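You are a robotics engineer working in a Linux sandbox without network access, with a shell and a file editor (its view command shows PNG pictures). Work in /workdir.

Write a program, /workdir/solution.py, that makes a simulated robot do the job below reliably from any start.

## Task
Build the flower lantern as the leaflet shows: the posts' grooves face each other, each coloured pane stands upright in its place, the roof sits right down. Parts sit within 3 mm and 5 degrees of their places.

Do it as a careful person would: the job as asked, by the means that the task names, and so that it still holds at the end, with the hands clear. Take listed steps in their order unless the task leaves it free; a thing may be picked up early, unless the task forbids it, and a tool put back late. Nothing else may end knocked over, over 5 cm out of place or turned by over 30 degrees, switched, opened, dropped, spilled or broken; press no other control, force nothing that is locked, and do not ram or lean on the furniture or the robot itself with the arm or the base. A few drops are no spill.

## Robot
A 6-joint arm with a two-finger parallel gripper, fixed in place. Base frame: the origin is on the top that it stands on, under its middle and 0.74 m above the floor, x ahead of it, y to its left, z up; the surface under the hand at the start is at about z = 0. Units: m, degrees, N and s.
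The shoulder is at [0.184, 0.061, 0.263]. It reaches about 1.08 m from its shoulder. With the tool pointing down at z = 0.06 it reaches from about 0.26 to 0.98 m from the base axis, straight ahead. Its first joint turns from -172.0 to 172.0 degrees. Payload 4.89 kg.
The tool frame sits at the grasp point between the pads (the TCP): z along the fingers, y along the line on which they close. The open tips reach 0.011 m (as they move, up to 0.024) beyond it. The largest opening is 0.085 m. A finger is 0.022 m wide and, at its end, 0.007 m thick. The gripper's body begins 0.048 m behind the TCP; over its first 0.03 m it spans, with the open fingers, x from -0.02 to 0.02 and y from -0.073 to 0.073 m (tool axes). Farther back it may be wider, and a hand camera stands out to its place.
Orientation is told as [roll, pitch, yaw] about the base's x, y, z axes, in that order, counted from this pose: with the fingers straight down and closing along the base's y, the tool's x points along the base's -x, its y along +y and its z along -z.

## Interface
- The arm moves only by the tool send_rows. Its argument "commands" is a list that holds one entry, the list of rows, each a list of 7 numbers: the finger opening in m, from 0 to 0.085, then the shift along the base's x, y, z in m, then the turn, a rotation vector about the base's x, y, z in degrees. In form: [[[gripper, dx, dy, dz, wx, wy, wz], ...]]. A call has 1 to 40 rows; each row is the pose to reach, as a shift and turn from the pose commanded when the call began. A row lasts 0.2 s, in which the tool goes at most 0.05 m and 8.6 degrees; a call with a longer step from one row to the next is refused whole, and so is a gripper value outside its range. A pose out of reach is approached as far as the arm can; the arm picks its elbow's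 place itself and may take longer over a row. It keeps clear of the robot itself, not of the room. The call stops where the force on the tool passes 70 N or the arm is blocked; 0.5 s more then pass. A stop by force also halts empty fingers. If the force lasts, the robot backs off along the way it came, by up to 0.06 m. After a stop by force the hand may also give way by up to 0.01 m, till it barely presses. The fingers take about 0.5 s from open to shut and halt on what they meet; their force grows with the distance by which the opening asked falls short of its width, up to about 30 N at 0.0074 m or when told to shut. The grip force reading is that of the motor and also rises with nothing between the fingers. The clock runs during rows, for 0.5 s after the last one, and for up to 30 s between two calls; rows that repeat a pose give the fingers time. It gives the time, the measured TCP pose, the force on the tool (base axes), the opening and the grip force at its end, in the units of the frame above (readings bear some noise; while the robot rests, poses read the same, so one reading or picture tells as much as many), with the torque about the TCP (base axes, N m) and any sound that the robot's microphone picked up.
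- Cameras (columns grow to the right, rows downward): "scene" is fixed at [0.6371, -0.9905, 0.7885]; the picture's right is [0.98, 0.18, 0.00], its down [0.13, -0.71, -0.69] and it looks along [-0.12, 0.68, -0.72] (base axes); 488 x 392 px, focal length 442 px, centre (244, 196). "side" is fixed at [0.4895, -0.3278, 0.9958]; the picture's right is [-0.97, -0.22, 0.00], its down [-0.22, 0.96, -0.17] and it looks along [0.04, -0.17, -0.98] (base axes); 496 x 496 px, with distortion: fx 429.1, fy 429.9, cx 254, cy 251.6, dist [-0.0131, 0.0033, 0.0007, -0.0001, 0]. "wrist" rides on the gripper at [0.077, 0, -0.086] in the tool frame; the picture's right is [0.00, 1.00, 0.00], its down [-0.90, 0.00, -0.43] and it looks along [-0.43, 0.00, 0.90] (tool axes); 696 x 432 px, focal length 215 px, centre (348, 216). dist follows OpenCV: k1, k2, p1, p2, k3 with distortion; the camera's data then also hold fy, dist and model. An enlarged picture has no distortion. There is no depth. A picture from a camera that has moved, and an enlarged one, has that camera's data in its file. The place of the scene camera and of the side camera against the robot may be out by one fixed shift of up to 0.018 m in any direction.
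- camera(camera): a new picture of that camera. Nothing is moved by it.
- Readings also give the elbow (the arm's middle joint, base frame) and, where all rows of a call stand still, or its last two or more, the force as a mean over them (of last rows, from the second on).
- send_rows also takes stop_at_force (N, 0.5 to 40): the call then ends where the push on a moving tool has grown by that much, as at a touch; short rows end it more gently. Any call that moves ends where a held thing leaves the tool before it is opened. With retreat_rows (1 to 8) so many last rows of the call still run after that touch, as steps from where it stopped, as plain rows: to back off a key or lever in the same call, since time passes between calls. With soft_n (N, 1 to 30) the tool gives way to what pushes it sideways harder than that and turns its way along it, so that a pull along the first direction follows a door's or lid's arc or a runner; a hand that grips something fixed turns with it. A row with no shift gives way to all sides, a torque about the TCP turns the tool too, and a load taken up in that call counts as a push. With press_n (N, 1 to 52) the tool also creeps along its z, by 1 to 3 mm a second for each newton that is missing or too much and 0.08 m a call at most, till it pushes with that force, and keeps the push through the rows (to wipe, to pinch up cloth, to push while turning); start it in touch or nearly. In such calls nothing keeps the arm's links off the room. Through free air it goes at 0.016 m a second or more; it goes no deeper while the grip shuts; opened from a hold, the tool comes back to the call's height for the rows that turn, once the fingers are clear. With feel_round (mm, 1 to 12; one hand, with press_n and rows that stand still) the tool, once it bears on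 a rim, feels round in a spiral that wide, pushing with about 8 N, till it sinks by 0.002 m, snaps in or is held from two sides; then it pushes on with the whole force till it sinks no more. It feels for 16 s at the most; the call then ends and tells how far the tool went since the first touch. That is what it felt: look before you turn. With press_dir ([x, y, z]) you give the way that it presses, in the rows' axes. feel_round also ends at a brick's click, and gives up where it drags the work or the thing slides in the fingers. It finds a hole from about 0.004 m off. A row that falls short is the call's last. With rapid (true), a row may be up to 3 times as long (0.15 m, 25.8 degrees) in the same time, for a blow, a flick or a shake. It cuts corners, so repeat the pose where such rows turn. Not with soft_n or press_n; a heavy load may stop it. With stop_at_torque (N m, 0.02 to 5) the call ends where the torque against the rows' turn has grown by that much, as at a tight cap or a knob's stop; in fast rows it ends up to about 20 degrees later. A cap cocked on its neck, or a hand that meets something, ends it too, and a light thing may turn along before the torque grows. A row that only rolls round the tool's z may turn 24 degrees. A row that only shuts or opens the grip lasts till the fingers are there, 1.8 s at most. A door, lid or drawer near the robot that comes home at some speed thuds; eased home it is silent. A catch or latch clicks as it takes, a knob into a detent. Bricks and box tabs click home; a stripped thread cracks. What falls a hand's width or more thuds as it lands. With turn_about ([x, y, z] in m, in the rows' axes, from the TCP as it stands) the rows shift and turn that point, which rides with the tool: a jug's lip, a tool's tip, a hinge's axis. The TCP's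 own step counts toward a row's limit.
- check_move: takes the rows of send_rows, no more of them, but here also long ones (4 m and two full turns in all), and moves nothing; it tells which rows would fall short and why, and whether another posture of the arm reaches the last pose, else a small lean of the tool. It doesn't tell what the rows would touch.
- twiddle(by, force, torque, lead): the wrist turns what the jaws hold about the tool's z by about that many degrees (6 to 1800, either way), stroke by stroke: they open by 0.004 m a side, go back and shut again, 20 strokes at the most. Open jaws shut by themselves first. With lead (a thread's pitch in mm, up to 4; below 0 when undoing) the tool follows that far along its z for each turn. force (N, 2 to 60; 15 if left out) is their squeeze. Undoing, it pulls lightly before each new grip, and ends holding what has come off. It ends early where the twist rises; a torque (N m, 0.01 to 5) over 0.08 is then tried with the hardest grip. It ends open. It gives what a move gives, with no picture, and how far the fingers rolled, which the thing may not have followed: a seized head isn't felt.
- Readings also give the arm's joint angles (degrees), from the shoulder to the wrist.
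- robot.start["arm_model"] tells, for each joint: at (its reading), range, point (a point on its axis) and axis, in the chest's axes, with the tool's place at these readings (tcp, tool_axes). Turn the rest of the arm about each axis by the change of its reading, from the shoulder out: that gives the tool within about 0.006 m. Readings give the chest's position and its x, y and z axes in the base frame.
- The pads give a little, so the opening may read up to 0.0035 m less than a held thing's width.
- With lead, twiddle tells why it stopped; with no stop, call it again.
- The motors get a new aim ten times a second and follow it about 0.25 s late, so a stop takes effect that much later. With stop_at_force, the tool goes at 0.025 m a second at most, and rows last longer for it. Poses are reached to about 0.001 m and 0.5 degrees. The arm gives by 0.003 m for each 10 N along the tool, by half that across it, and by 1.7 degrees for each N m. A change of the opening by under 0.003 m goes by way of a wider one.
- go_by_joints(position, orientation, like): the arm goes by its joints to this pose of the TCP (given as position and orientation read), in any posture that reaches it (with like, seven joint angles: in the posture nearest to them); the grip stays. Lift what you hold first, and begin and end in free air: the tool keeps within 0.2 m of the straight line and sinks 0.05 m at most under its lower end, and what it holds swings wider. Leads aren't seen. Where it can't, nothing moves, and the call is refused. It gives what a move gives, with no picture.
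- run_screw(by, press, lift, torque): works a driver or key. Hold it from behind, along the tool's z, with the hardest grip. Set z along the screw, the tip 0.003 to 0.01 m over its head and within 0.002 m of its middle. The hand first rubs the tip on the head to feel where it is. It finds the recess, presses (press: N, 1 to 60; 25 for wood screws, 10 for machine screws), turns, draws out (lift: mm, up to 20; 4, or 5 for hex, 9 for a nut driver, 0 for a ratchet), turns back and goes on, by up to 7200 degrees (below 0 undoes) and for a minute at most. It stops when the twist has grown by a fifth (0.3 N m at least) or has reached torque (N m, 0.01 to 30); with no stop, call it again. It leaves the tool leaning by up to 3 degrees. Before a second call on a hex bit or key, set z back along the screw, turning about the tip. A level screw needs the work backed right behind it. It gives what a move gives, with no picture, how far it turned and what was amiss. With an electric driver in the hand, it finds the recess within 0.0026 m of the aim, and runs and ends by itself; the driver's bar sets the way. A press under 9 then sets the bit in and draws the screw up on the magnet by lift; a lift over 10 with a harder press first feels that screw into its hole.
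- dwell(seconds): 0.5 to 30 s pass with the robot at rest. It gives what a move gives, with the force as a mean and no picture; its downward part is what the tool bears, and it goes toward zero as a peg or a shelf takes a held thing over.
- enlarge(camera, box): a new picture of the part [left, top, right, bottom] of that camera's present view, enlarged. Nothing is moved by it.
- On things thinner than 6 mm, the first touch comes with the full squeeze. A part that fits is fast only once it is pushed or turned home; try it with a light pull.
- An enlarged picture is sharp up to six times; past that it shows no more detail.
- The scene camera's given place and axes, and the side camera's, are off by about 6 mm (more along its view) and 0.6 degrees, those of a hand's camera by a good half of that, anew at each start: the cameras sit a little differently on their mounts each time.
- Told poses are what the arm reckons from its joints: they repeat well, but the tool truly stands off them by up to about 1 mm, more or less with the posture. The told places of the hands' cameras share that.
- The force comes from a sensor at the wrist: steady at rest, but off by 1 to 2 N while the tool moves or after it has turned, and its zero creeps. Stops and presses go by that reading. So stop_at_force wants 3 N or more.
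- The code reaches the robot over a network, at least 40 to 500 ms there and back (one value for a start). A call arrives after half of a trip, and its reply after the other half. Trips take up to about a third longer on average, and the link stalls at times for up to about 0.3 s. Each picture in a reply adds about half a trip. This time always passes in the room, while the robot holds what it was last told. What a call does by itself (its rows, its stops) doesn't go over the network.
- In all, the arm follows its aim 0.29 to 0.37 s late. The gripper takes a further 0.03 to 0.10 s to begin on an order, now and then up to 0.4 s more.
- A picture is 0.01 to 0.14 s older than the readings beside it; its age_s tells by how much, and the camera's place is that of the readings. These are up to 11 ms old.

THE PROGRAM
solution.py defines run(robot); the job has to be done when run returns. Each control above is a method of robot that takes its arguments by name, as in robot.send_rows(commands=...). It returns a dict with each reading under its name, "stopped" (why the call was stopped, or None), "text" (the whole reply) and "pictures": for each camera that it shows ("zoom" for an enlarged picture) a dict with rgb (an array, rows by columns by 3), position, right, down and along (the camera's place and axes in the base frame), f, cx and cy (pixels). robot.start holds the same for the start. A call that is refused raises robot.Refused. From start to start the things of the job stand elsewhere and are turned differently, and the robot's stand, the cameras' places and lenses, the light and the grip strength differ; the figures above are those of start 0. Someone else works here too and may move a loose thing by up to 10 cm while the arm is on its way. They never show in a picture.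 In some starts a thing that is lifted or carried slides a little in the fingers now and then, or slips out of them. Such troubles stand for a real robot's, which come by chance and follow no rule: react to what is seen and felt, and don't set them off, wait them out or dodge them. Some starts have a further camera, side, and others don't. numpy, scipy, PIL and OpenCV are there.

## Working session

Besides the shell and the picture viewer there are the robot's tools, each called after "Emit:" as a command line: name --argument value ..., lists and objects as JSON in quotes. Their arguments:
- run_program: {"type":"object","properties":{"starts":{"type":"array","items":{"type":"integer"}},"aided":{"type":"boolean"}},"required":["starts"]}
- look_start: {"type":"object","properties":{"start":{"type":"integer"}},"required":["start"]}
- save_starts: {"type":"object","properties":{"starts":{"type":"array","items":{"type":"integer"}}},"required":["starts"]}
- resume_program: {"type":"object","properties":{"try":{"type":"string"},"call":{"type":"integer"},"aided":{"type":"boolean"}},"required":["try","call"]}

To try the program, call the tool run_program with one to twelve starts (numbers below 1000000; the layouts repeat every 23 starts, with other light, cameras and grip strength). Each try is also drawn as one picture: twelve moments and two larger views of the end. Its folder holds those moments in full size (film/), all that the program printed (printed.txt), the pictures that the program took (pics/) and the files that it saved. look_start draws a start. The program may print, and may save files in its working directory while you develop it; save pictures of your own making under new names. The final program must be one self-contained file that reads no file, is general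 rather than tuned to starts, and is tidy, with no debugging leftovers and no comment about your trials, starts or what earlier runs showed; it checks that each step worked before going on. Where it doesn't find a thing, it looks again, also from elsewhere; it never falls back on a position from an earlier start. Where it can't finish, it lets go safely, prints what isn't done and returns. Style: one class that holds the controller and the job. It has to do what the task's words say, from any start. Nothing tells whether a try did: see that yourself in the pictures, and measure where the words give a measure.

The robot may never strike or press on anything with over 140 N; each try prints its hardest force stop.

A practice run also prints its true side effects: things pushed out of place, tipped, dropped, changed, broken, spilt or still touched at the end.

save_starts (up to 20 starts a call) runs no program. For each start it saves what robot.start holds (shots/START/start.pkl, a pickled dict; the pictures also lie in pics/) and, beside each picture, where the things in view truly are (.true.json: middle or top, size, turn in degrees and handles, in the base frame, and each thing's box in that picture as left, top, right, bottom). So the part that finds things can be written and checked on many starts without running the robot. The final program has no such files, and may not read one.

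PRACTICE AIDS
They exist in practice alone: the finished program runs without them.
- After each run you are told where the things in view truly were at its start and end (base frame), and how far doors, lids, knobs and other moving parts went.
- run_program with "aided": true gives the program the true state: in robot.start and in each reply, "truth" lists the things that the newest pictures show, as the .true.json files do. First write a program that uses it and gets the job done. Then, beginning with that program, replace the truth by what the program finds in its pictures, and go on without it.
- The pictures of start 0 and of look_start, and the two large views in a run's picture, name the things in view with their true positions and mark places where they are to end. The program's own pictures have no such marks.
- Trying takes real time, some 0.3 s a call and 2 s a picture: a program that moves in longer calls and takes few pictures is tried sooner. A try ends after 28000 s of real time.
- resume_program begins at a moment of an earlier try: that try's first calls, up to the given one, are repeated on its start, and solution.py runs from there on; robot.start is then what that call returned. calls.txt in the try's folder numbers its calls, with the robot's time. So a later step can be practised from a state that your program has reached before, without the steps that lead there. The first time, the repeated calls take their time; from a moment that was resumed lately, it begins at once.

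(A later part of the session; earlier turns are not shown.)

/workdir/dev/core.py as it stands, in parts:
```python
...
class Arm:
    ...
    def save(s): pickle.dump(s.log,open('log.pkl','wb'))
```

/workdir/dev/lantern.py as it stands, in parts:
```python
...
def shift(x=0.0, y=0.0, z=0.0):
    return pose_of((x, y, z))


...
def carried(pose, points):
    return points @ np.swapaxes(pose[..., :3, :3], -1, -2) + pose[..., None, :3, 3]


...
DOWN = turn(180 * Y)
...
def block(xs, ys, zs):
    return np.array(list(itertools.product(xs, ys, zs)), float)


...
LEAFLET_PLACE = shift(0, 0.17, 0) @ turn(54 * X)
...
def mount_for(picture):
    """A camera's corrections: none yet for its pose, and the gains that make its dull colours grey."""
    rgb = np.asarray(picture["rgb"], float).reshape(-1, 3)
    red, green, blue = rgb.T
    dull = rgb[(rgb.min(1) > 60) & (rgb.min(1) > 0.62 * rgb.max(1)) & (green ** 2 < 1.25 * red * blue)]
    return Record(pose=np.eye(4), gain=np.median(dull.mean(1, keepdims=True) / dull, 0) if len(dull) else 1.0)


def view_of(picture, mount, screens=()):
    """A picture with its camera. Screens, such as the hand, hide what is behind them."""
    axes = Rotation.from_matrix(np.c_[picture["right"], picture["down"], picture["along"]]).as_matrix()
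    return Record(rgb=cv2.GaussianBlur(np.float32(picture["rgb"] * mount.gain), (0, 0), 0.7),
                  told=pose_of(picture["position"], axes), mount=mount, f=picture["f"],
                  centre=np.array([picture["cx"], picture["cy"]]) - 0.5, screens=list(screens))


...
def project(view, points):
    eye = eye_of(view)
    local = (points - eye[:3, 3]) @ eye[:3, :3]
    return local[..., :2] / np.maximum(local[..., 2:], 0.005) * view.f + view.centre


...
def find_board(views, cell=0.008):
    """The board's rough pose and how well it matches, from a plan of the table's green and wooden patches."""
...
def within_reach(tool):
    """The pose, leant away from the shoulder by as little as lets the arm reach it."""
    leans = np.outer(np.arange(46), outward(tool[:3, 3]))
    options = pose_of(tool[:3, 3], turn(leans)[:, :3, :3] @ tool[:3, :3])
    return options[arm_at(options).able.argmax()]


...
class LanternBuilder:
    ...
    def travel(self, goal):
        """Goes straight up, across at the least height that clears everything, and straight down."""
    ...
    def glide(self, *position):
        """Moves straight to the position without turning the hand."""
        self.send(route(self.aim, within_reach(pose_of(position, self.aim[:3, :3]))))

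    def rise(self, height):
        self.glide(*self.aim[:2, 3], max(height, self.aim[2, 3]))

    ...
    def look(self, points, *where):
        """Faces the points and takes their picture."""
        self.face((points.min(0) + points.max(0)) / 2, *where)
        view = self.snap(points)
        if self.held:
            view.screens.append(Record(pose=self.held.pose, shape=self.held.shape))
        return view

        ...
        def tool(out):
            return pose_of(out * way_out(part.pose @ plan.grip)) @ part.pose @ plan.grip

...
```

```bash
cd /workdir && cat src/10_geom.py src/20_shapes.py src/50_arm.py; cat build.py
```

```text
"""Builds the flower lantern: candle, four posts, four panes and the roof, in the leaflet's order.

Every thing has a small solid model whose edges are fitted to the hand camera's pictures. Grips are
chosen by testing a model of the hand against those solids. Poses are 4 x 4 matrices in the robot's
base frame; lengths are in metres, except in the drawings of the shapes, which are in millimetres.
"""
import contextlib
import itertools
from types import SimpleNamespace as Record

import cv2
import numpy as np
from scipy.spatial import ConvexHull
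from scipy.spatial.transform import Rotation

MM = 0.001
X, Y, Z = np.eye(3)
inverse, norm = np.linalg.inv, np.linalg.norm


# ---------------------------------------------------------------- poses

def pose_of(position=(0, 0, 0), rotation=np.eye(3)):
    position, rotation = np.asarray(position, float), np.asarray(rotation, float)
    pose = np.zeros(np.broadcast_shapes(position.shape[:-1], rotation.shape[:-2]) + (4, 4))
    pose[..., :3, :3], pose[..., :3, 3], pose[..., 3, 3] = rotation, position, 1
    return pose


def shift(x=0.0, y=0.0, z=0.0):
    return pose_of((x, y, z))


def turn(vector):
    """The turn about a vector by as many degrees as it is long."""
    return pose_of(rotation=Rotation.from_rotvec(vector, degrees=True).as_matrix())


def turn_between(first, second):
    return Rotation.from_matrix(second[..., :3, :3] @ first[:3, :3].T).as_rotvec(degrees=True)


def carried(pose, points):
    return points @ np.swapaxes(pose[..., :3, :3], -1, -2) + pose[..., None, :3, 3]


def unit(vectors):
    return vectors / np.maximum(norm(vectors, axis=-1, keepdims=True), 1e-12)


def levelled(pose):
    """The pose, set straight if one of its axes is all but vertical, as when a thing rests on something flat."""
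    axis = pose[:3, np.abs(pose[2, :3]).argmax()]
    tilt = np.degrees(np.cross(axis, Z)) * np.sign(axis[2])
    return pose_of(pose[:3, 3], (turn(tilt) @ pose)[:3, :3]) if norm(tilt) < 1 else pose


def turns_of(count):
    return turn(np.arange(count)[:, None] * 360 / count * Z)


def tilts(*angles):
    return turn(np.outer(angles, X))


def most_like(poses, model):
    return poses[norm(turn_between(model, poses), axis=1).argmin()]


def doubt(x, y, z, roll, pitch, yaw):
    """Standard deviations of a pose, from millimetres and degrees."""
    return np.r_[np.multiply((x, y, z), MM), np.radians((roll, pitch, yaw))]


DOWN = turn(180 * Y)


# ---------------------------------------------------------------- shapes

def block(xs, ys, zs):
    return np.array(list(itertools.product(xs, ys, zs)), float)


def tower(*levels):
    """Corners of a square solid, from (half width, height) pairs."""
    return np.vstack([block((-half, half), (-half, half), (z,)) for half, z in levels])


def drum(*levels, sides=32):
    """Corners of a round solid, from (radius, height) pairs."""
    angles = np.arange(sides) * 2 * np.pi / sides
    return np.vstack([np.c_[r * np.cos(angles), r * np.sin(angles), np.full(sides, z)] for r, z in levels])


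def loop(corners, normal=Z):
    """A closed line on a face."""
    return [(a, b, normal) for a, b in zip(corners, np.roll(corners, 1, axis=0))]


def shape_of(solids, marks=(), plain=(), boxes=None, fewest=0, inset=4):
    """A model from convex solids, lines drawn on them and further solids whose edges hardly show.

    Each edge is sampled at no less than the fewest points. The thing's colour is read at the inset from
    the first solid's edges. For collisions each solid counts as its bounding box, unless boxes are given."""
    lines, walls = [], []
    for index, corners in enumerate([*solids, *plain]):
        hull = ConvexHull(corners)
        walls.append(np.unique(hull.equations.round(5), axis=0) * [1, 1, 1, MM])
        if index >= len(solids):
            continue
        for face, others in enumerate(hull.neighbors):
            for other in others[others > face]:
                left, right = hull.equations[[face, other], :3]
                if left @ right < 0.9999:
                    a, b = corners[np.intersect1d(hull.simplices[face], hull.simplices[other])]
                    lines.append((a, b, left, right, len(corners) < 24, index == 0))
    lines += [(np.array(a, float), np.array(b, float), up, up, True, False) for a, b, up in marks]
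    rows = []
    for a, b, left, right, sharp, main in lines:
        length = norm(b - a)
        count = max(round(np.sqrt(3 * length) if sharp and main or length > 20 else length / 3 + 0.3), fewest)
        rows += [[*(a + (b - a) * (k + 0.5) / count), *unit(b - a), *left, *right, sharp, main]
                 for k in range(count)]
    rows = np.array(rows).reshape(-1, 14)
    main = rows[:, 13] > 0
    inward = [*solids, *plain][0].mean(0) - rows[main, :3]
    bounds = np.array([[s.min(0), s.max(0)] for s in boxes or [*solids, *plain]]) * MM
    return Record(points=rows[:, :3] * MM, along=rows[:, 3:6], left=rows[:, 6:9], right=rows[:, 9:12],
                  sharp=rows[:, 12] > 0, main=main, skin=(rows[main, :3] + np.clip(inward, -inset, inset)) * MM,
                  lines=np.array([line[:2] for line in lines]) * MM, walls=walls,
                  solids=[s * MM for s in [*solids, *plain]],
                  middles=bounds.mean(1), halves=(bounds[:, 1] - bounds[:, 0]) / 2)


def corners_of(*things):
    return np.vstack([carried(thing.pose, thing.shape.points) for thing in things])


def without(things, *some):
    return [thing for thing in things if not any(thing is other for other in some)]


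def post_shape():
    """Grooves lie in the +x and +y faces; both ends are chamfered."""
    marks = []
    for face, lip in ((X, 1.8 * Y), (Y, 1.8 * X)):
        marks += [(8 * face + side - 65.5 * Z, 8 * face + side + 65.5 * Z, face) for side in (lip, -lip)]
        marks += [(3 * face - lip + 67.5 * end, 3 * face + lip + 67.5 * end, end) for end in (Z, -Z)]
    return shape_of([tower((6, -67.5), (8, -65.5), (8, 65.5), (6, 67.5))], marks)


def roof_shape():
    """A plate with a low pyramid and a knob on top, and four sockets underneath."""
    marks = loop(tower((52, 0))[[0, 1, 3, 2]])
    for middle in tower((43, -15)):
        marks += loop(middle + tower((8.7, 0))[[0, 1, 3, 2]], -Z)
    steps = [tower((half, -15), (half, z)) for half, z in ((61, 0), (52, 8), (38, 16), (25, 23), (12.4, 44))]
    knob = drum((12.4, 27), (12.4, 40), (11.2, 42.8), (8.4, 44))
    return shape_of([steps[0], knob], marks, [tower((52, 0), (12, 24))], steps)


def finger_reach(opening):
    """How far the fingertips stand beyond the TCP; they swing forward as they shut."""
    return np.sqrt(0.05715 ** 2 - (opening / 2 - 0.005) ** 2) - 0.0325


def hand_shape(opening, slack=0.0):
    """Boxes round the hand, in the tool frame; the first four are the pads and their backs.

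    With slack, they also cover each finger's opening by that much more."""
    h, t, s = opening / 2 / MM, finger_reach(opening) / MM, slack / MM
    boxes = []
    for half, inner, outer, back, front in ((11, h, h + 7.5, t - 38, t), (8, h + 7, h + 14, t - 45, t - 7),
                                            (14, h, h + 33, t - 62, t - 42)):
        boxes += [((-half, inner, back), (half, outer + s, front)), ((-half, -outer - s, back), (half, -inner, front))]
    wide = 64 + 0.29 * (h + s)
    boxes += [((-20, -wide, -75 - 0.55 * h), (20, wide, -46)), ((-24, -44, -108), (24, 44, -72)),
              ((-40, -40, -190), (40, 40, -103)), ((-57, -18, -125), (-30, 18, -85)),
              ((38, -16, -132), (75, 16, -103)), ((64, -17, -122), (101, 17, -84))]
    low, high = np.array(boxes).transpose(1, 0, 2) * MM
    walls = [np.c_[np.r_[np.eye(3), -np.eye(3)], np.r_[-b, a] - MM] for a, b in zip(low[:8], high[:8])]
    return Record(middles=(low + high) / 2, halves=(high - low) / 2, walls=walls)


# The board's frame: x from the posts' stand to the panes' rack, y toward the rail and the leaflet.
BOARD = shape_of([block((-299, 299), (-149, 149), (0, 9))], boxes=[block((-299, 299), (-149, 149), (-30, 9))])
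FITTINGS = shape_of([block((155, 255), (-120, 85), (9, 31.5)), block((-259, -151), (-111.5, -3.5), (9, 31.5)),
                     block((-299, 299), (140, 148), (9, 32))])
TABLE = shape_of([block((-2000, 2000), (-2000, 2000), (-500, 0))])
WALL = shape_of([block((-2000, 2000), (380, 900), (0, 2000))])
LEAFLET = shape_of([block((-270, 300), (0, 335), (-200, 0))])
LEAFLET_PLACE = shift(0, 0.17, 0) @ turn(54 * X)
BASE = shape_of([tower((60.9, -24), (60.9, -1.4))], loop(drum((19.9, 5))) + loop(drum((23, 5))),
                [tower((66, -34), (66, -22)), tower((60, -2), (60, 0))],
                [tower((half, -34), (half, z)) for half, z in ((66, -22), (61, 0), (23, 5))])
CANDLE = shape_of([drum((17.6, -15), (18.5, -14.6), (19, -13.7), (19, 13), (18.4, 14.3), (17.1, 14.8)),
                   drum((1.5, 15), (4.3, 20.5), (0.9, 32), sides=12)])
POST = post_shape()
PANE = shape_of([block((-39, 39), (-1.5, 1.5), (-54.5, 54.5))], inset=9)
HELD_PANE = shape_of([PANE.solids[0] / MM], fewest=18)  # seen edge on, its short edges tell the most
ROOF = roof_shape()

STAND_SOCKETS = [shift(x, y, 0.0795) for x in (-0.175, -0.235) for y in (-0.09, -0.025)]
RACK_SLOTS = [shift(0.205, y, 0.0665) for y in (-0.1, -0.045, 0.01, 0.065)]
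FREE_SPOTS = [(0.06, 0.07, 0.009), (-0.02, 0.075, 0.009), (0.11, -0.1, 0.009), (-0.1, -0.23, 0), (0.06, -0.23, 0)]
SEARCH_AREAS = np.array([(0, -0.05, 0), (0, -0.3, 0), (-0.27, -0.1, 0), (0.27, -0.1, 0), (-0.3, 0.15, 0),
                         (0, 0.08, 0), (0.3, -0.33, 0), (-0.25, -0.33, 0), (0.33, 0.08, 0)])

# The leaflet's design, in the frame of the base's top.
CANDLE_PLACE = shift(z=0.015)
POST_PLACES = [turn(angle * Z) @ shift(-0.043, -0.043, 0.0515) for angle in (90, 180, 0, -90)]
PANE_PLACES = {colour: turn(angle * Z) @ shift(0, 0.043, 0.0545)
               for colour, angle in (("green", 0), ("blue", 90), ("yellow", -90), ("pink", 180))}
ROOF_PLACE = shift(z=0.1253)

# Ranges of hue and saturation, and the least brightness, once the table is made grey.
COLOURS = dict(wood=(20, 37, 0.28, 0.85, 0.12), mat=(130, 170, 0.13, 0.5, 0.1), cream=(28, 70, 0.05, 0.29, 0.48),
               yellow=(39, 66, 0.3, 0.8, 0.25), blue=(190, 240, 0.08, 0.5, 0.25),
               pink=(322, 364, 0.12, 0.5, 0.3), green=(70, 112, 0.15, 0.5, 0.2))


# ---------------------------------------------------------------- the arm, the hand and its grips

SHOULDER = np.array([0.06, 0.0, 0.263])
UPPER_ARM, FOREARM, SIDE_OFFSET, WRIST_OFFSET, TOOL_LENGTH = 0.425, 0.392, 0.134, 0.1, 0.242
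HAND_CAMERA = shift(0.077, 0.0, -0.086) @ turn(-25.54 * Y) @ turn(90 * Z)
WIDEST = 0.085
WIDEST_SWING = 107  # beyond it the forearm meets the mast on the robot's foot


def arm_at(tools):
    """Where the arm's joints are for each tool pose, and whether it can take that pose."""
    forward = tools[..., :3, 2]
    wrist = tools[..., :3, 3] - TOOL_LENGTH * forward - SHOULDER
    radius = np.maximum(norm(wrist[..., :2], axis=-1), SIDE_OFFSET)
    heading = np.degrees(np.arctan2(wrist[..., 1], wrist[..., 0]) - np.arcsin(SIDE_OFFSET / radius))
    side = turn(heading[..., None] * Z)[..., :3, 1]
    link = unit(np.cross(side, forward))
    end = wrist + WRIST_OFFSET * link - SIDE_OFFSET * side
    span = norm(end, axis=-1, keepdims=True)
    bend = np.arccos(np.clip((UPPER_ARM ** 2 + span ** 2 - FOREARM ** 2) / (2 * UPPER_ARM * span), -1, 1))
    elbow = UPPER_ARM / span * (np.cos(bend) * end + np.sin(bend) * np.cross(end, side))
    able = ((span[..., 0] < UPPER_ARM + FOREARM - 0.006) & (radius > 0.28) & (np.abs(heading) < WIDEST_SWING)
            & (np.abs((side * forward).sum(-1)) < 0.93))
    twist = np.degrees(np.arctan2((tools[..., :3, 1] * link).sum(-1), (tools[..., :3, 0] * link).sum(-1)))
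    return Record(able=able, span=span[..., 0], heading=heading, twist=twist, side=side, link=link,
                  wrist=wrist + SHOULDER, end=end + SHOULDER, elbow=elbow + SHOULDER)


def stance_of(tool):
    """A tool pose as position, lean (a turn vector) and yaw, the yaw being one that the last joint can have."""
    lean = unit(np.cross(-Z, tool[:3, 2])) * np.degrees(np.arccos(np.clip(-tool[2, 2], -1, 1)))
    level, arm = turn(-lean) @ tool @ DOWN, arm_at(tool)
    about = arm.heading + arm.twist
    yaw = (np.degrees(np.arctan2(level[1, 0], level[0, 0])) - about + 180) % 360 - 180 + about
    return np.r_[tool[:3, 3], lean, yaw]


def tool_at(stances):
    return pose_of(stances[..., :3]) @ turn(stances[..., 3:6]) @ turn(stances[..., 6:] * Z) @ DOWN


def route(start, end, step=0.035, swing=7.5):
    """Tool poses from the start to the end, no more than the step and the swing apart."""
    first, last = stance_of(start), stance_of(end)
    change = last - first
    count = int(max(norm(change[:3]) / step, (norm(change[3:6]) + abs(change[6])) / swing)) + 1
    return tool_at(np.linspace(first, last, count + 1)[1:])


def outward(point):
    """The axis about which a hand at the point leans away from the shoulder."""
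    return unit(np.cross(point - SHOULDER, Z))


def within_reach(tool):
    """The pose, leant away from the shoulder by as little as lets the arm reach it."""
    leans = np.outer(np.arange(46), outward(tool[:3, 3]))
    options = pose_of(tool[:3, 3], turn(leans)[:, :3, :3] @ tool[:3, :3])
    return options[arm_at(options).able.argmax()]


def boxes_of(things):
    return (np.concatenate([thing.pose @ pose_of(thing.shape.middles) for thing in things]),
            np.concatenate([thing.shape.halves for thing in things]))


def gaps(frames, halves, obstacles, enough=0.04):
    """For boxes (poses by boxes), the distance to the nearest obstacle along a separating axis."""
    poses, sizes = obstacles
    back = inverse(poses)
    middles = np.moveaxis(carried(back, frames[..., :3, 3].reshape(-1, 3)), 0, 1).reshape(*frames.shape[:2], -1, 3)
    rough = norm(np.maximum(np.abs(middles) - sizes, 0), axis=-1) - norm(halves, axis=1)[:, None]
    case, box, obstacle = np.nonzero(rough < enough)
    own = np.swapaxes(back[obstacle, :3, :3] @ frames[case, box, :3, :3], 1, 2)
    axes = np.concatenate([np.broadcast_to(np.eye(3), own.shape), own,
                           unit(np.cross(own[:, :, None], np.eye(3)).reshape(-1, 9, 3) + 1e-6)], axis=1)
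    apart = (np.abs(axes @ middles[case, box, obstacle, :, None]) - np.abs(axes) @ sizes[obstacle, :, None]
             - np.abs(axes @ np.swapaxes(own, 1, 2)) @ halves[box, :, None])
    least = np.full(frames.shape[:2], enough)
    np.minimum.at(least, (case, box), apart.max((1, 2), initial=-1))
    return least


def shape_gaps(poses, shape, obstacles):
    return gaps(poses[:, None] @ pose_of(shape.middles), shape.halves, obstacles)


def arm_gaps(tools, obstacles):
    """The least distance from the wrist's housings and the forearm to an obstacle."""
    arm = arm_at(tools)
    links = [(arm.wrist + 0.05 * arm.link, arm.link), (arm.end + 0.06 * arm.side, arm.link),
             ((arm.end + arm.elbow) / 2, unit(arm.end - arm.elbow))]
    frames = [pose_of(middle, np.stack([way, arm.side, np.cross(way, arm.side)], -1)) for middle, way in links]
    halves = np.array([[0.1, 0.045, 0.06], [0.045, 0.125, 0.045], [FOREARM / 2, 0.045, 0.045]])
    return gaps(np.stack(frames, 1), halves, obstacles).min(1)


def way_out(tools):
    """The most upward direction in which open fingers slide off what is between them."""
    closing = tools[..., :3, 1]
    return unit(Z - closing[..., 2:] * closing - 1e-3 * tools[..., :3, 2])


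def grips_of(*families):
    """Tool poses in a part's frame, with their widths and costs.

    A family gives the width, the turns of the part that look alike to the hand, tool poses on its
    surface where the fingers go in, how deep they go with the cost of that, and their leans."""
    found = []
    for width, alike, entries, depths, leans in families:
        for entry, (depth, cost), lean in itertools.product(entries, depths.items(), {*leans, *(-a for a in leans)}):
            ahead = (depth / 2 - 11 * abs(np.sin(np.radians(lean)))) * MM / np.cos(np.radians(lean))
            tool = entry @ shift(z=depth * MM / 2) @ turn(lean * Y) @ shift(z=ahead - finger_reach(width))
            found += [(same @ tool @ roll, width, cost) for same, roll in itertools.product(alike, turns_of(2))]
    poses, widths, costs = map(np.array, zip(*found))
    _, distinct = np.unique(np.rint(poses / MM).astype(int), axis=0, return_index=True)
    return Record(poses=poses[distinct], widths=widths[distinct], costs=costs[distinct])


SLIGHT, STEEP = (0, 4, 8, 10, 12, 16, 20, 30, 45), (0, 15, 30, 45, 60)
FROM_X, FROM_Y = turn(-90 * Y), turn(90 * Z) @ turn(-90 * Y)
ALONG_POST = [shift(0.008, 0, z) @ FROM_X for z in np.arange(-4, 5) * 0.013]
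ACROSS_PANE = [shift(0, 0.0015, z) @ FROM_Y for z in np.arange(-4, 5) * 0.01]
ROUND_PANE = ([shift(x, 0, 0.0545) @ DOWN for x in (-0.028, -0.014, 0.014, 0.028)]
              + [shift(0.039, 0, z) @ FROM_X for z in np.arange(-3, 4) * 0.014]
              + [shift(x, 0, -0.0545) for x in (-0.028, 0, 0.028)])
ROOF_RIM = [shift(0.061, y, -0.007) @ FROM_X @ turn(90 * Z) for y in (-0.022, 0, 0.022)]

CANDLE_GRIPS = grips_of(
    (0.038, turns_of(72), [shift(z=0.015) @ DOWN], {21: 0, 15: 2, 11: 4}, SLIGHT),
    (0.038, turns_of(24), [shift(0.019, 0, z) @ FROM_X for z in (0.004, 0.01)], {33: 1, 26: 1.5}, STEEP),
    (0.038, turns_of(24), [shift(z=-0.015)], {21: 2}, STEEP))
POST_GRIPS = grips_of(
    (0.016, turns_of(4), [shift(z=0.0675) @ DOWN], {36: 0, 24: 1}, SLIGHT),
    (0.016, turns_of(4), ALONG_POST, {14.5: 1, 10: 2.5}, STEEP),
    (0.016, turns_of(4), [shift(z=-0.0675)], {24: 2}, STEEP))
PANE_GRIPS = grips_of(
    (0.003, turns_of(2), [shift(z=0.0545) @ DOWN], {34: 0, 22: 1}, SLIGHT),
    (0.003, turns_of(2), ROUND_PANE, {28: 1.5, 16: 2.5}, STEEP),
    (0.078, turns_of(2), ACROSS_PANE, {14: 2, 9: 2.5}, (0, 10, 20, 30, 40, 50)),
    (0.078, turns_of(2), ACROSS_PANE, {6: 3, 3.4: 3.5}, (0,)))
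ROOF_GRIPS = grips_of(
    (0.025, turns_of(4), [shift(z=0.044) @ DOWN], {20: 0, 15: 1.5}, SLIGHT),
    (0.016, turns_of(4), ROOF_RIM, {9: 4}, (0, 10, 20, 30, 45)))

# For each kind of part: its shape, the turns that leave it the same, the ways it can lie, how far it
# sinks into its place, and its grips.
KINDS = dict(
    base=dict(shape=BASE, same=turns_of(4), rests=tilts(0)),
    candle=dict(shape=CANDLE, same=turns_of(24), rests=tilts(0, 90), entry=0.005, grips=CANDLE_GRIPS),
    post=dict(shape=POST, same=turn(np.outer((0, 180), unit(X + Y))), rests=np.r_[tilts(0), tilts(90) @ turns_of(4)],
              entry=0.016, grips=POST_GRIPS),
    pane=dict(shape=PANE, same=turns_of(2), rests=tilts(0, 90, 90), entry=0.119, grips=PANE_GRIPS),
    roof=dict(shape=ROOF, same=turns_of(4), rests=tilts(0, 20, 139), entry=0.009, grips=ROOF_GRIPS))

import glob,sys
src=''.join(open(f).read() for f in sorted(glob.glob('/workdir/src/*.py'))).rstrip()+'\n'
open('/workdir/dev/lantern.py','w').write(src)
if len(sys.argv)>1:
    extra=''.join('\n\n'+open(f'/workdir/dev/{a}.py').read() for a in sys.argv[1:] if a!='final')
    open('/workdir/solution.py','w').write(src+extra)
```

```bash
cd /workdir && ls dev; cat dev/harness.py | cut -c1-200; cat dev/stored.py | cut -c1-200
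```

```text
colours.py
core.py
dA.py
dB.py
data.py
drops.py
ed.py
evfirst.py
evsearch.py
expo.py
final_028.py
final_033.py
final_035.py
first.py
harness.py
holds.py
lantern.py
margins.py
meas.py
mkresume.py
mksearch.py
pics.py
recheck.py
replay.py
resume.py
s1.pkl
show.py
stats.py
stored.py
tune.py
world.py
# ---- practice harness (never part of the final program)
import sys, os, pickle, traceback, time, functools
np.set_printoptions(precision=2,suppress=True,linewidth=200)
def pstr(T): return '%s %s'%((T[:3,3]*1e3).round(1),Rotation.from_matrix(T[:3,:3]).as_euler('xyz',degrees=True).round(1))
class Spy:
    def __init__(s,r): s.r=r; s.start=r.start; s.Refused=r.Refused; s.n=0; s.f=open('calls.pkl','wb'); s.dump('start',{},r.start)
    def dump(s,name,kw,rep):
        rep=dict(rep); rep['pictures']={k:dict(v,rgb=cv2.imencode('.png',np.asarray(v['rgb']))[1]) for k,v in rep.get('pictures',{}).items()}
        pickle.dump((name,kw,rep),s.f); s.f.flush()
    def __getattr__(s,name):
        def call(**kw):
            rep=getattr(s.r,name)(**kw); s.n+=1; s.dump(name,kw,rep)
            if rep.get('stopped') or 'out of reach' in rep['text'] or 'heard' in rep['text']:
                print('   #%d'%s.n,str(rep.get('stopped'))[:60],[l[:80] for l in rep['text'].split('\n') if 'reach' in l or 'heard' in l],rep.get('position'),rep.get('time'))
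            return rep
        return call
def traced():
    B=LanternBuilder
    def rel(s,T): return pstr(inverse(s.board.pose)@T)
    def wrap(name,say):
        f=getattr(B,name,None)
        if f is None: return
        @functools.wraps(f)
        def g(s,*a,**k):
            t=time.process_time(); r=f(s,*a,**k)
            try: text=say(s,r,*a)
            except Exception as e: text='(log error %r)'%e
            if text: print('#%d %s'%(s.robot.n,name),text,'(%.0fs)'%(time.process_time()-t) if time.process_time()-t>3 else '',flush=True)
            return r
        setattr(B,name,g)
    wrap('locate_board',lambda s,r:pstr(s.board.pose))
    wrap('calibrate',lambda s,r,*a:'mount '+pstr(s.mount.pose)+' board '+pstr(s.board.pose)+' %.2f'%LAST[0])
    wrap('guesses',lambda s,r,t,*a:t.name+' %d '%len(r)+' | '.join(rel(s,p) for p in r[:2]))
    wrap('recognise',lambda s,r,t,*a:'%s %s %s %s'%(t.name,r,rel(s,t.pose),np.array(SC[-9 if t.kind=='post' and abs(t.pose[2,2])<.9 else -5 if t.kind=='post' else -1:])))
    wrap('still_there',lambda s,r,t,*a:'%s %s %s'%(t.name,rel(s,t.pose),np.array(SC[-2:])))
    wrap('plan_move',lambda s,r,t,*a:'%s cost %.1f w %.3f rooms %s pick %s to %s %s lean %.0f'%(t.name,r.cost,r.width,np.array(r.rooms)*1e3,stance_of(t.pose@r.grip)[[3,4,6]].round(),r.anchor.name,pstr
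    wrap('pick',lambda s,r,t,p:'%s w %.4f grip %s'%(t.name,s.width,pstr(inverse(s.grip@DOWN))))
    wrap('check_hold',lambda s,r,p,*a:'%.2f %.2f grip %s off %s'%(ALL[-13],max(ALL[-12:]),pstr(inverse(s.grip@DOWN)),pstr(inverse(p.anchor.pose@p.place)@s.held.pose)))
    wrap('put',lambda s,r,t,p,*a:'%s off %s'%(t.name,pstr(inverse(p.anchor.pose@p.place)@t.pose)))
    wrap('has_stayed',lambda s,r,t,*a:None if LAST[0]>.45 else '%s %s %.2f'%(t.name,r,LAST[0]))
    wrap('sits_right',lambda s,r,t,p:'%s %s %s off %s base %s'%(t.name,r,np.array(SC[-2:]),pstr(inverse(s.base.pose@t.place)@t.pose),rel(s,s.base.pose)))
    wrap('stem_height',lambda s,r,*a:r)
    wrap('drag',lambda s,r,t,*a:'%s %s'%(t.name,rel(s,t.pose)))
    wrap('plan_drag',lambda s,r,t,*a:'%s %s'%(rel(s,r[0]@DOWN),r[1][:3,3]@s.board.pose[:3,:3]*1e3))
    LAST=[None];SC=[];ALL=[]
    f0=fit
    def fit2(*a,**k): LAST[0]=f0(*a,**k); ALL.append(LAST[0]); return LAST[0]
    globals()['fit']=fit2
    m0=B.measure
    def m2(*a,**k): SC.append(m0(*a,**k)); return SC[-1]
    B.measure=m2
SETUP=[]
def run(robot):
    out=sys.stdout; sys.stdout=open('log.txt','w'); traced()
    try:
        job=LanternBuilder(Spy(robot))
        for f in SETUP: f(job)
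        job.build()
    except Exception: traceback.print_exc(file=sys.stdout)
    print('cpu %.0f'%time.process_time())
    sys.stdout.close(); sys.stdout=out
    print(''.join(l for l in open('log.txt') if l[0] not in '# ')[-160:])
"""state_at(run, n): the job of a recorded run (its own solution.py) stopped after call n, rebuilt with the current source"""
import io,contextlib,glob,pickle,os
import replay as RP
from lantern import *
import lantern as L
def state_at(d,n):
    d=sorted(glob.glob('/workdir/runs/*'+d))[-1];cache='/tmp/st_%s_%d.pkl'%(os.path.basename(d),n)
    if not os.path.exists(cache):
        G={};exec(open(d+'/solution.py').read(),G)
        job=G['LanternBuilder'](RP.Fake(d,n))
        for f in G['SETUP']: f(job)
        try:
            with contextlib.redirect_stdout(io.StringIO()): job.build()
        except RP.End as e: pass
        T=[dict(name=t.name,pose=t.pose,colour=t.colour,kind=t.kind,lost=t.lost,fitted=t.fitted,haunts=t.haunts,place=getattr(t,'place',None),order=[i for i,p in enumerate(job.parts) if p is t]) for t
        pickle.dump((T,job.mount.pose,job.mount.gain,job.tool,job.aim,job.width),open(cache,'wb'))
    T,mp,mg,tool,aim,width=pickle.load(open(cache,'rb'))
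    job=LanternBuilder(RP.Fake(d));job.robot.n=n
    S={'board':BOARD,'stand, rack and rail':FITTINGS,'table':TABLE,'wall':WALL,'leaflet':LEAFLET};P={}
    for t in T:
        x=job.add(t['name'],t['pose'],t['colour'],None,t['kind']) if t['kind'] else [r for r in job.room if r.name==t['name']][0];x.pose=t['pose'];x.lost,x.fitted,x.haunts,x.place=t['lost'],t['fitted'
        if t['order']: P[t['order'][0]]=x
        if t['name'] in('board','base'): setattr(job,t['name'],x)
    job.parts=[P[k] for k in sorted(P)];job.mount=Record(pose=mp,gain=mg);job.tool,job.aim,job.width=tool,aim,width
    return job
def views_at(job,ns):
    out=[];c=job.robot.c
    for n in ns:
        k=n
        while 'position' not in c[k][2]: k-=1
        job.read(c[k][2]);out.append(job.hand_view(list(c[n][2]['pictures'].values())[0]))
    return out
def rel(job,T):
    T=inverse(job.board.pose)@T
    return '%s %s'%((T[:3,3]*1e3).round(1),Rotation.from_matrix(T[:3,:3]).as_euler('xyz',degrees=True).round(1))
np.set_printoptions(precision=2,suppress=True,linewidth=200)
```

```bash
cd /workdir && cat > dev/glare.py <<'E'
def glare(job):
    def stock():
        s=job
        pictures=s.robot.start["pictures"]
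        score,pose=find_board([view_of(p,mount_for(p)) for p in pictures.values()])
        for t in s.room: t.pose=pose
        s.leaflet.pose=pose@LEAFLET_PLACE
        s.mount=Record(pose=np.eye(4),gain=1.0)
        s.rise(0.4)
        s.glide(*(pose @ shift(-0.15, -0.06))[:2, 3], s.aim[2, 3])
        for c,r in (((0,-.055,.04),.07),((.205,-.02,.06),.11),((-.205,-.06,.08),.08)):
            pts=carried(pose,np.array(c)+block((-r,r),(-r,r),(0,)))
            s.look(pts,(0,-20))
        for name in ('scene','side'):
            if name in pictures:
                v=view_of(pictures[name],s.mount)
                for c in ((0,-.055,.04),(.205,-.02,.06)):
                    px=project(v,carried(pose,np.array([c])))[0]; h=np.array(v.rgb.shape[1::-1])/8
                    s.robot.enlarge(camera=name,box=np.r_[px-h,px+h].astype(int).tolist())
        s.travel(within_reach(pose@shift(0,-.055,.13)@DOWN))
        for name in ('scene','side'):
            if name in pictures:
                v=view_of(pictures[name],s.mount)
                px=project(v,s.tool[None,:3,3])[0]; h=np.array(v.rgb.shape[1::-1])/10
                s.robot.enlarge(camera=name,box=np.r_[px-h,px+h].astype(int).tolist())
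        raise LookupError('test')
    job.take_stock=stock
SETUP.append(glare)
E
python build.py harness glare
```

```text
(no output)
```

Emit:
run_program --starts '[406]'

```text
start 406: the program ran to its end; ended at 25 s after 16 calls; force stops 0; side effects: none; picture: runs/039_start406/film.png
truly, at the start (base frame, m): lantern post middle [0.3, -0.358, 0.08], turned 45.0 degrees; lantern post middle [0.342, -0.4, 0.08], turned -45.0 degrees; lantern post middle [0.346, -0.312, 0.08], turned -135.0 degrees; lantern post middle [0.388, -0.354, 0.08], turned 135.0 degrees; pink flower pane middle [0.682, -0.598, 0.067], turned -45.0 degrees; yellow flower pane middle [0.604, -0.676, 0.067], turned -45.0 degrees; green flower pane middle [0.721, -0.559, 0.067], turned -45.0 degrees; blue flower pane middle [0.643, -0.637, 0.067], turned -45.0 degrees; battery candle middle [0.684, -0.716, 0.033], turned 168.0 degrees; lantern roof middle [0.482, -0.31, 0.038], turned -45.0 degrees; lantern base middle [0.491, -0.499, 0.029], turned -45.0 degrees
truly, at the end (base frame, m): lantern post middle [0.3, -0.358, 0.08], turned 45.0 degrees; lantern post middle [0.342, -0.4, 0.08], turned -45.0 degrees; lantern post middle [0.346, -0.312, 0.08], turned -135.0 degrees; lantern post middle [0.388, -0.354, 0.08], turned 135.0 degrees; pink flower pane middle [0.682, -0.598, 0.067], turned -45.0 degrees; yellow flower pane middle [0.604, -0.676, 0.067], turned -45.0 degrees; green flower pane middle [0.721, -0.559, 0.067], turned -45.0 degrees; blue flower pane middle [0.643, -0.637, 0.067], turned -45.0 degrees; battery candle middle [0.684, -0.716, 0.033], turned 168.0 degrees; lantern roof middle [0.482, -0.31, 0.038], turned -45.0 degrees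; lantern base middle [0.491, -0.499, 0.029], turned -45.0 degrees; lantern work board middle [0.53, -0.46, 0.017], turned -45.0 degrees
Not done, because test. Still to be fitted: all parts.
cpu 2
```

```bash
cd /workdir && cp dev/final_035.py solution.py && python - <<'E'
from PIL import Image
import glob
fs=sorted(glob.glob('runs/039_start406/pics/*.png'))[3:]
W=Image.new('RGB',(2100,1500))
for i,f in enumerate(fs):
    im=Image.open(f); print(f,im.size); im.thumbnail((700,500)); W.paste(im,((i%3)*700,(i//3)*500))
W.resize((1680,1200)).save('/tmp/a.png')
E
```

```text
runs/039_start406/pics/005_zoom.png (696, 432)
runs/039_start406/pics/008_zoom.png (696, 432)
runs/039_start406/pics/010_zoom.png (696, 432)
runs/039_start406/pics/011_zoom.png (488, 392)
runs/039_start406/pics/012_zoom.png (488, 392)
runs/039_start406/pics/014_zoom.png (496, 496)
runs/039_start406/pics/015_zoom.png (496, 496)
runs/039_start406/pics/017_zoom.png (488, 392)
runs/039_start406/pics/019_zoom.png (496, 496)
```

View /tmp/a.png

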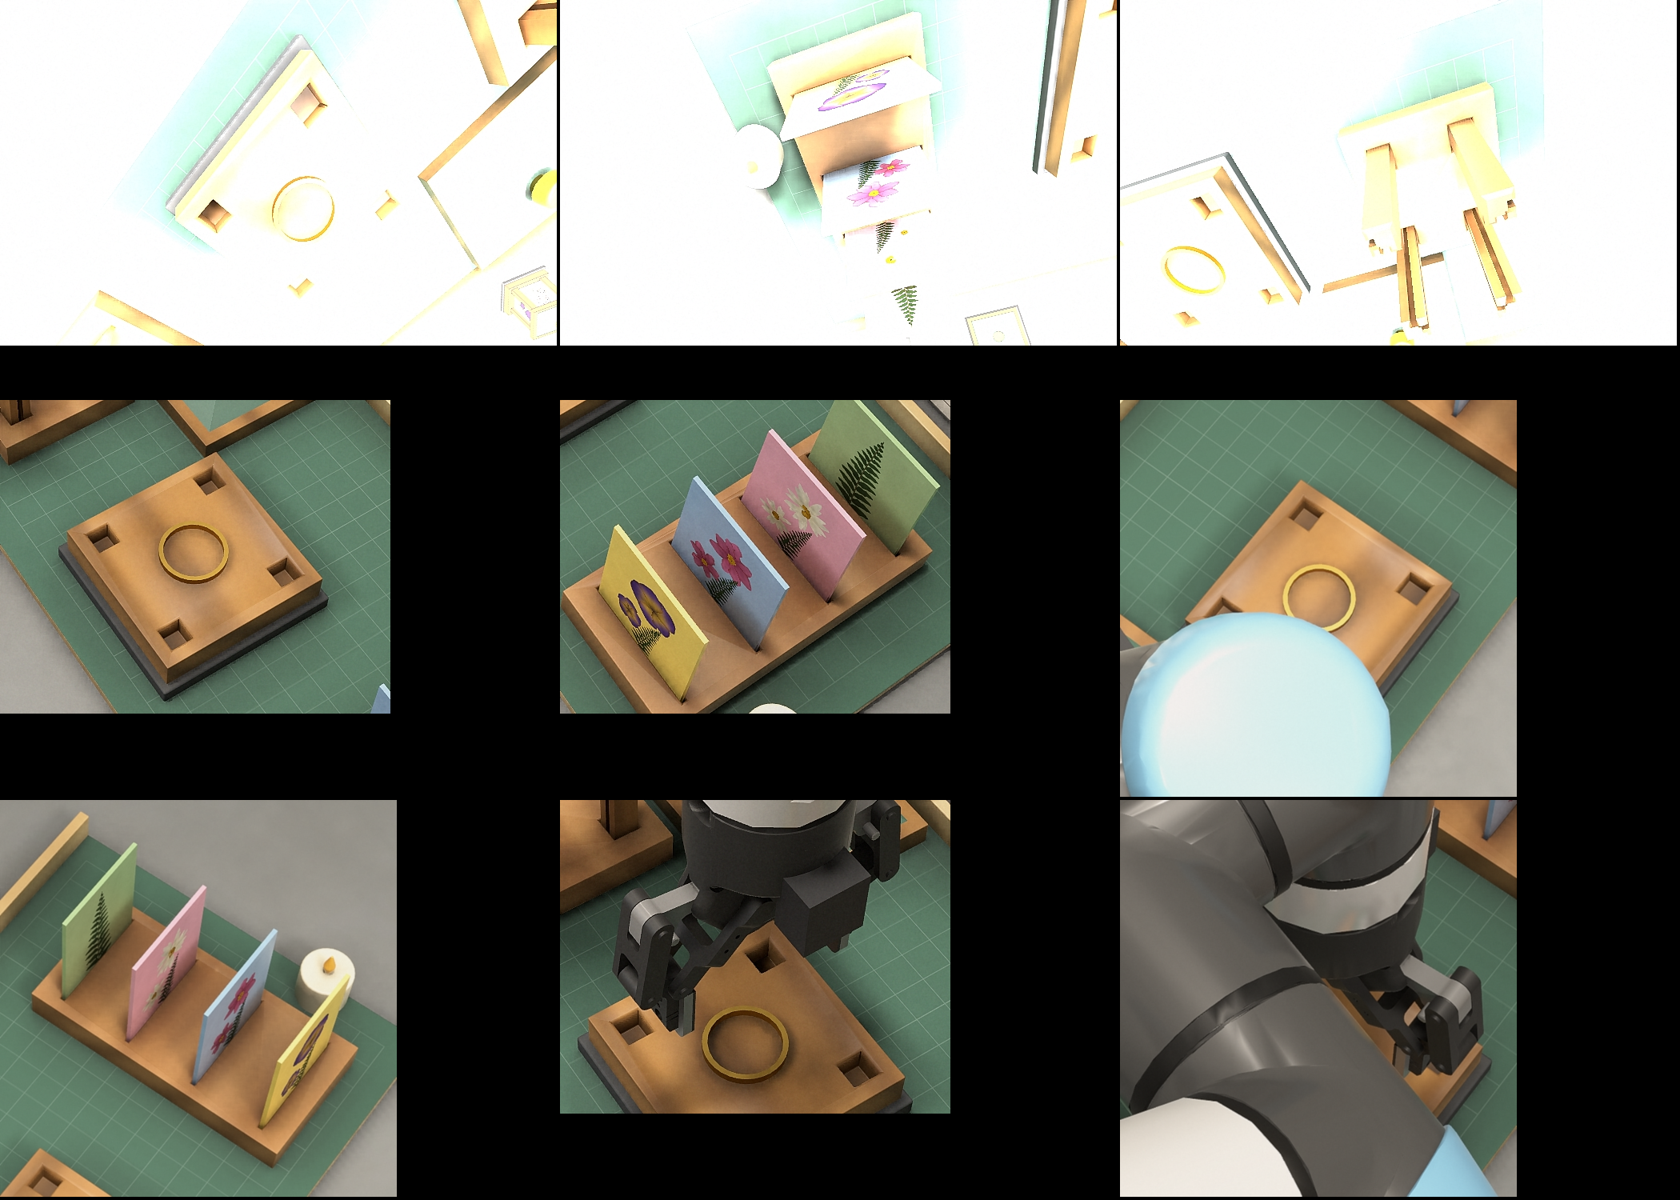

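Emit:
save_starts --starts '[2000,2001,2002,2003,2004,2005,2006,2007,2008,2009,2010,2011,2012,2013,2014,2015,2016,2017,2018,2019]'

```text
shots/2000: start.pkl, pics/000_scene.true.json, pics/000_wrist.true.json, pics/000_side.true.json
shots/2001: start.pkl, pics/000_scene.true.json, pics/000_wrist.true.json, pics/000_side.true.json
shots/2002: start.pkl, pics/000_scene.true.json, pics/000_wrist.true.json, pics/000_side.true.json
shots/2003: start.pkl, pics/000_scene.true.json, pics/000_wrist.true.json, pics/000_side.true.json
shots/2004: start.pkl, pics/000_scene.true.json, pics/000_wrist.true.json, pics/000_side.true.json
shots/2005: start.pkl, pics/000_scene.true.json, pics/000_wrist.true.json, pics/000_side.true.json
shots/2006: start.pkl, pics/000_scene.true.json, pics/000_wrist.true.json, pics/000_side.true.json
shots/2007: start.pkl, pics/000_scene.true.json, pics/000_wrist.true.json, pics/000_side.true.json
shots/2008: start.pkl, pics/000_scene.true.json, pics/000_wrist.true.json, pics/000_side.true.json
shots/2009: start.pkl, pics/000_scene.true.json, pics/000_wrist.true.json, pics/000_side.true.json
shots/2010: start.pkl, pics/000_scene.true.json, pics/000_wrist.true.json, pics/000_side.true.json
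shots/2011: start.pkl, pics/000_scene.true.json, pics/000_wrist.true.json, pics/000_side.true.json
start 2012: the simulator could not run this start; take another
shots/2013: start.pkl, pics/000_scene.true.json, pics/000_wrist.true.json, pics/000_side.true.json
shots/2014: start.pkl, pics/000_scene.true.json, pics/000_wrist.true.json, pics/000_side.true.json
shots/2015: start.pkl, pics/000_scene.true.json, pics/000_wrist.true.json, pics/000_side.true.json
shots/2016: start.pkl, pics/000_scene.true.json, pics/000_wrist.true.json, pics/000_side.true.json
shots/2017: start.pkl, pics/000_scene.true.json, pics/000_wrist.true.json, pics/000_side.true.json
shots/2018: start.pkl, pics/000_scene.true.json, pics/000_wrist.true.json, pics/000_side.true.json
shots/2019: start.pkl, pics/000_scene.true.json, pics/000_wrist.true.json, pics/000_side.true.json
```

Emit:
save_starts --starts '[2020,2021,2022,2023,2024,2025,2026,2027,2028,2029,2030,2031,2032,2033,2034,2035,2036,2037,2038,2039]'

```text
shots/2020: start.pkl, pics/000_scene.true.json, pics/000_wrist.true.json, pics/000_side.true.json
shots/2021: start.pkl, pics/000_scene.true.json, pics/000_wrist.true.json, pics/000_side.true.json
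shots/2022: start.pkl, pics/000_scene.true.json, pics/000_wrist.true.json, pics/000_side.true.json
shots/2023: start.pkl, pics/000_scene.true.json, pics/000_wrist.true.json, pics/000_side.true.json
shots/2024: start.pkl, pics/000_scene.true.json, pics/000_wrist.true.json, pics/000_side.true.json
shots/2025: start.pkl, pics/000_scene.true.json, pics/000_wrist.true.json, pics/000_side.true.json
shots/2026: start.pkl, pics/000_scene.true.json, pics/000_wrist.true.json, pics/000_side.true.json
shots/2027: start.pkl, pics/000_scene.true.json, pics/000_wrist.true.json, pics/000_side.true.json
shots/2028: start.pkl, pics/000_scene.true.json, pics/000_wrist.true.json, pics/000_side.true.json
shots/2029: start.pkl, pics/000_scene.true.json, pics/000_wrist.true.json, pics/000_side.true.json
shots/2030: start.pkl, pics/000_scene.true.json, pics/000_wrist.true.json, pics/000_side.true.json
shots/2031: start.pkl, pics/000_scene.true.json, pics/000_wrist.true.json, pics/000_side.true.json
shots/2032: start.pkl, pics/000_scene.true.json, pics/000_wrist.true.json, pics/000_side.true.json
shots/2033: start.pkl, pics/000_scene.true.json, pics/000_wrist.true.json, pics/000_side.true.json
shots/2034: start.pkl, pics/000_scene.true.json, pics/000_wrist.true.json, pics/000_side.true.json
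shots/2035: start.pkl, pics/000_scene.true.json, pics/000_wrist.true.json, pics/000_side.true.json
shots/2036: start.pkl, pics/000_scene.true.json, pics/000_wrist.true.json, pics/000_side.true.json
shots/2037: start.pkl, pics/000_scene.true.json, pics/000_wrist.true.json, pics/000_side.true.json
shots/2038: start.pkl, pics/000_scene.true.json, pics/000_wrist.true.json, pics/000_side.true.json
shots/2039: start.pkl, pics/000_scene.true.json, pics/000_wrist.true.json, pics/000_side.true.json
```

Emit:
save_starts --starts '[2040,2041,2042,2043,2044,2045,2046,2047,2048,2049,2050,2051,2052,2053,2054,2055,2056,2057,2058,2059]'

```text
shots/2040: start.pkl, pics/000_scene.true.json, pics/000_wrist.true.json, pics/000_side.true.json
shots/2041: start.pkl, pics/000_scene.true.json, pics/000_wrist.true.json, pics/000_side.true.json
shots/2042: start.pkl, pics/000_scene.true.json, pics/000_wrist.true.json, pics/000_side.true.json
shots/2043: start.pkl, pics/000_scene.true.json, pics/000_wrist.true.json, pics/000_side.true.json
shots/2044: start.pkl, pics/000_scene.true.json, pics/000_wrist.true.json, pics/000_side.true.json
shots/2045: start.pkl, pics/000_scene.true.json, pics/000_wrist.true.json, pics/000_side.true.json
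shots/2046: start.pkl, pics/000_scene.true.json, pics/000_wrist.true.json, pics/000_side.true.json
shots/2047: start.pkl, pics/000_scene.true.json, pics/000_wrist.true.json, pics/000_side.true.json
shots/2048: start.pkl, pics/000_scene.true.json, pics/000_wrist.true.json, pics/000_side.true.json
shots/2049: start.pkl, pics/000_scene.true.json, pics/000_wrist.true.json, pics/000_side.true.json
shots/2050: start.pkl, pics/000_scene.true.json, pics/000_wrist.true.json, pics/000_side.true.json
shots/2051: start.pkl, pics/000_scene.true.json, pics/000_wrist.true.json, pics/000_side.true.json
shots/2052: start.pkl, pics/000_scene.true.json, pics/000_wrist.true.json, pics/000_side.true.json
shots/2053: start.pkl, pics/000_scene.true.json, pics/000_wrist.true.json, pics/000_side.true.json
shots/2054: start.pkl, pics/000_scene.true.json, pics/000_wrist.true.json, pics/000_side.true.json
shots/2055: start.pkl, pics/000_scene.true.json, pics/000_wrist.true.json, pics/000_side.true.json
shots/2056: start.pkl, pics/000_scene.true.json, pics/000_wrist.true.json, pics/000_side.true.json
shots/2057: start.pkl, pics/000_scene.true.json, pics/000_wrist.true.json, pics/000_side.true.json
shots/2058: start.pkl, pics/000_scene.true.json, pics/000_wrist.true.json, pics/000_side.true.json
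shots/2059: start.pkl, pics/000_scene.true.json, pics/000_wrist.true.json, pics/000_side.true.json
```

Emit:
save_starts --starts '[2060,2061,2062,2063,2064,2065,2066,2067,2068,2069,2070,2071,2072,2073,2074,2075,2076,2077,2078,2079]'

```text
shots/2060: start.pkl, pics/000_scene.true.json, pics/000_wrist.true.json, pics/000_side.true.json
shots/2061: start.pkl, pics/000_scene.true.json, pics/000_wrist.true.json, pics/000_side.true.json
shots/2062: start.pkl, pics/000_scene.true.json, pics/000_wrist.true.json, pics/000_side.true.json
shots/2063: start.pkl, pics/000_scene.true.json, pics/000_wrist.true.json, pics/000_side.true.json
shots/2064: start.pkl, pics/000_scene.true.json, pics/000_wrist.true.json, pics/000_side.true.json
shots/2065: start.pkl, pics/000_scene.true.json, pics/000_wrist.true.json, pics/000_side.true.json
shots/2066: start.pkl, pics/000_scene.true.json, pics/000_wrist.true.json, pics/000_side.true.json
shots/2067: start.pkl, pics/000_scene.true.json, pics/000_wrist.true.json, pics/000_side.true.json
shots/2068: start.pkl, pics/000_scene.true.json, pics/000_wrist.true.json, pics/000_side.true.json
shots/2069: start.pkl, pics/000_scene.true.json, pics/000_wrist.true.json, pics/000_side.true.json
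shots/2070: start.pkl, pics/000_scene.true.json, pics/000_wrist.true.json, pics/000_side.true.json
shots/2071: start.pkl, pics/000_scene.true.json, pics/000_wrist.true.json, pics/000_side.true.json
shots/2072: start.pkl, pics/000_scene.true.json, pics/000_wrist.true.json, pics/000_side.true.json
shots/2073: start.pkl, pics/000_scene.true.json, pics/000_wrist.true.json, pics/000_side.true.json
shots/2074: start.pkl, pics/000_scene.true.json, pics/000_wrist.true.json, pics/000_side.true.json
shots/2075: start.pkl, pics/000_scene.true.json, pics/000_wrist.true.json, pics/000_side.true.json
shots/2076: start.pkl, pics/000_scene.true.json, pics/000_wrist.true.json, pics/000_side.true.json
shots/2077: start.pkl, pics/000_scene.true.json, pics/000_wrist.true.json, pics/000_side.true.json
shots/2078: start.pkl, pics/000_scene.true.json, pics/000_wrist.true.json, pics/000_side.true.json
shots/2079: start.pkl, pics/000_scene.true.json, pics/000_wrist.true.json, pics/000_side.true.json
```

Emit:
save_starts --starts '[2080,2081,2082,2083,2084,2085,2086,2087,2088,2089,2090,2091,2092,2093,2094,2095,2096,2097,2098,2099]'

```text
shots/2080: start.pkl, pics/000_scene.true.json, pics/000_wrist.true.json, pics/000_side.true.json
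shots/2081: start.pkl, pics/000_scene.true.json, pics/000_wrist.true.json, pics/000_side.true.json
shots/2082: start.pkl, pics/000_scene.true.json, pics/000_wrist.true.json, pics/000_side.true.json
shots/2083: start.pkl, pics/000_scene.true.json, pics/000_wrist.true.json, pics/000_side.true.json
shots/2084: start.pkl, pics/000_scene.true.json, pics/000_wrist.true.json, pics/000_side.true.json
shots/2085: start.pkl, pics/000_scene.true.json, pics/000_wrist.true.json, pics/000_side.true.json
shots/2086: start.pkl, pics/000_scene.true.json, pics/000_wrist.true.json, pics/000_side.true.json
shots/2087: start.pkl, pics/000_scene.true.json, pics/000_wrist.true.json, pics/000_side.true.json
shots/2088: start.pkl, pics/000_scene.true.json, pics/000_wrist.true.json, pics/000_side.true.json
shots/2089: start.pkl, pics/000_scene.true.json, pics/000_wrist.true.json, pics/000_side.true.json
shots/2090: start.pkl, pics/000_scene.true.json, pics/000_wrist.true.json, pics/000_side.true.json
shots/2091: start.pkl, pics/000_scene.true.json, pics/000_wrist.true.json, pics/000_side.true.json
shots/2092: start.pkl, pics/000_scene.true.json, pics/000_wrist.true.json, pics/000_side.true.json
shots/2093: start.pkl, pics/000_scene.true.json, pics/000_wrist.true.json, pics/000_side.true.json
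shots/2094: start.pkl, pics/000_scene.true.json, pics/000_wrist.true.json, pics/000_side.true.json
shots/2095: start.pkl, pics/000_scene.true.json, pics/000_wrist.true.json, pics/000_side.true.json
shots/2096: start.pkl, pics/000_scene.true.json, pics/000_wrist.true.json, pics/000_side.true.json
shots/2097: start.pkl, pics/000_scene.true.json, pics/000_wrist.true.json, pics/000_side.true.json
shots/2098: start.pkl, pics/000_scene.true.json, pics/000_wrist.true.json, pics/000_side.true.json
shots/2099: start.pkl, pics/000_scene.true.json, pics/000_wrist.true.json, pics/000_side.true.json
```

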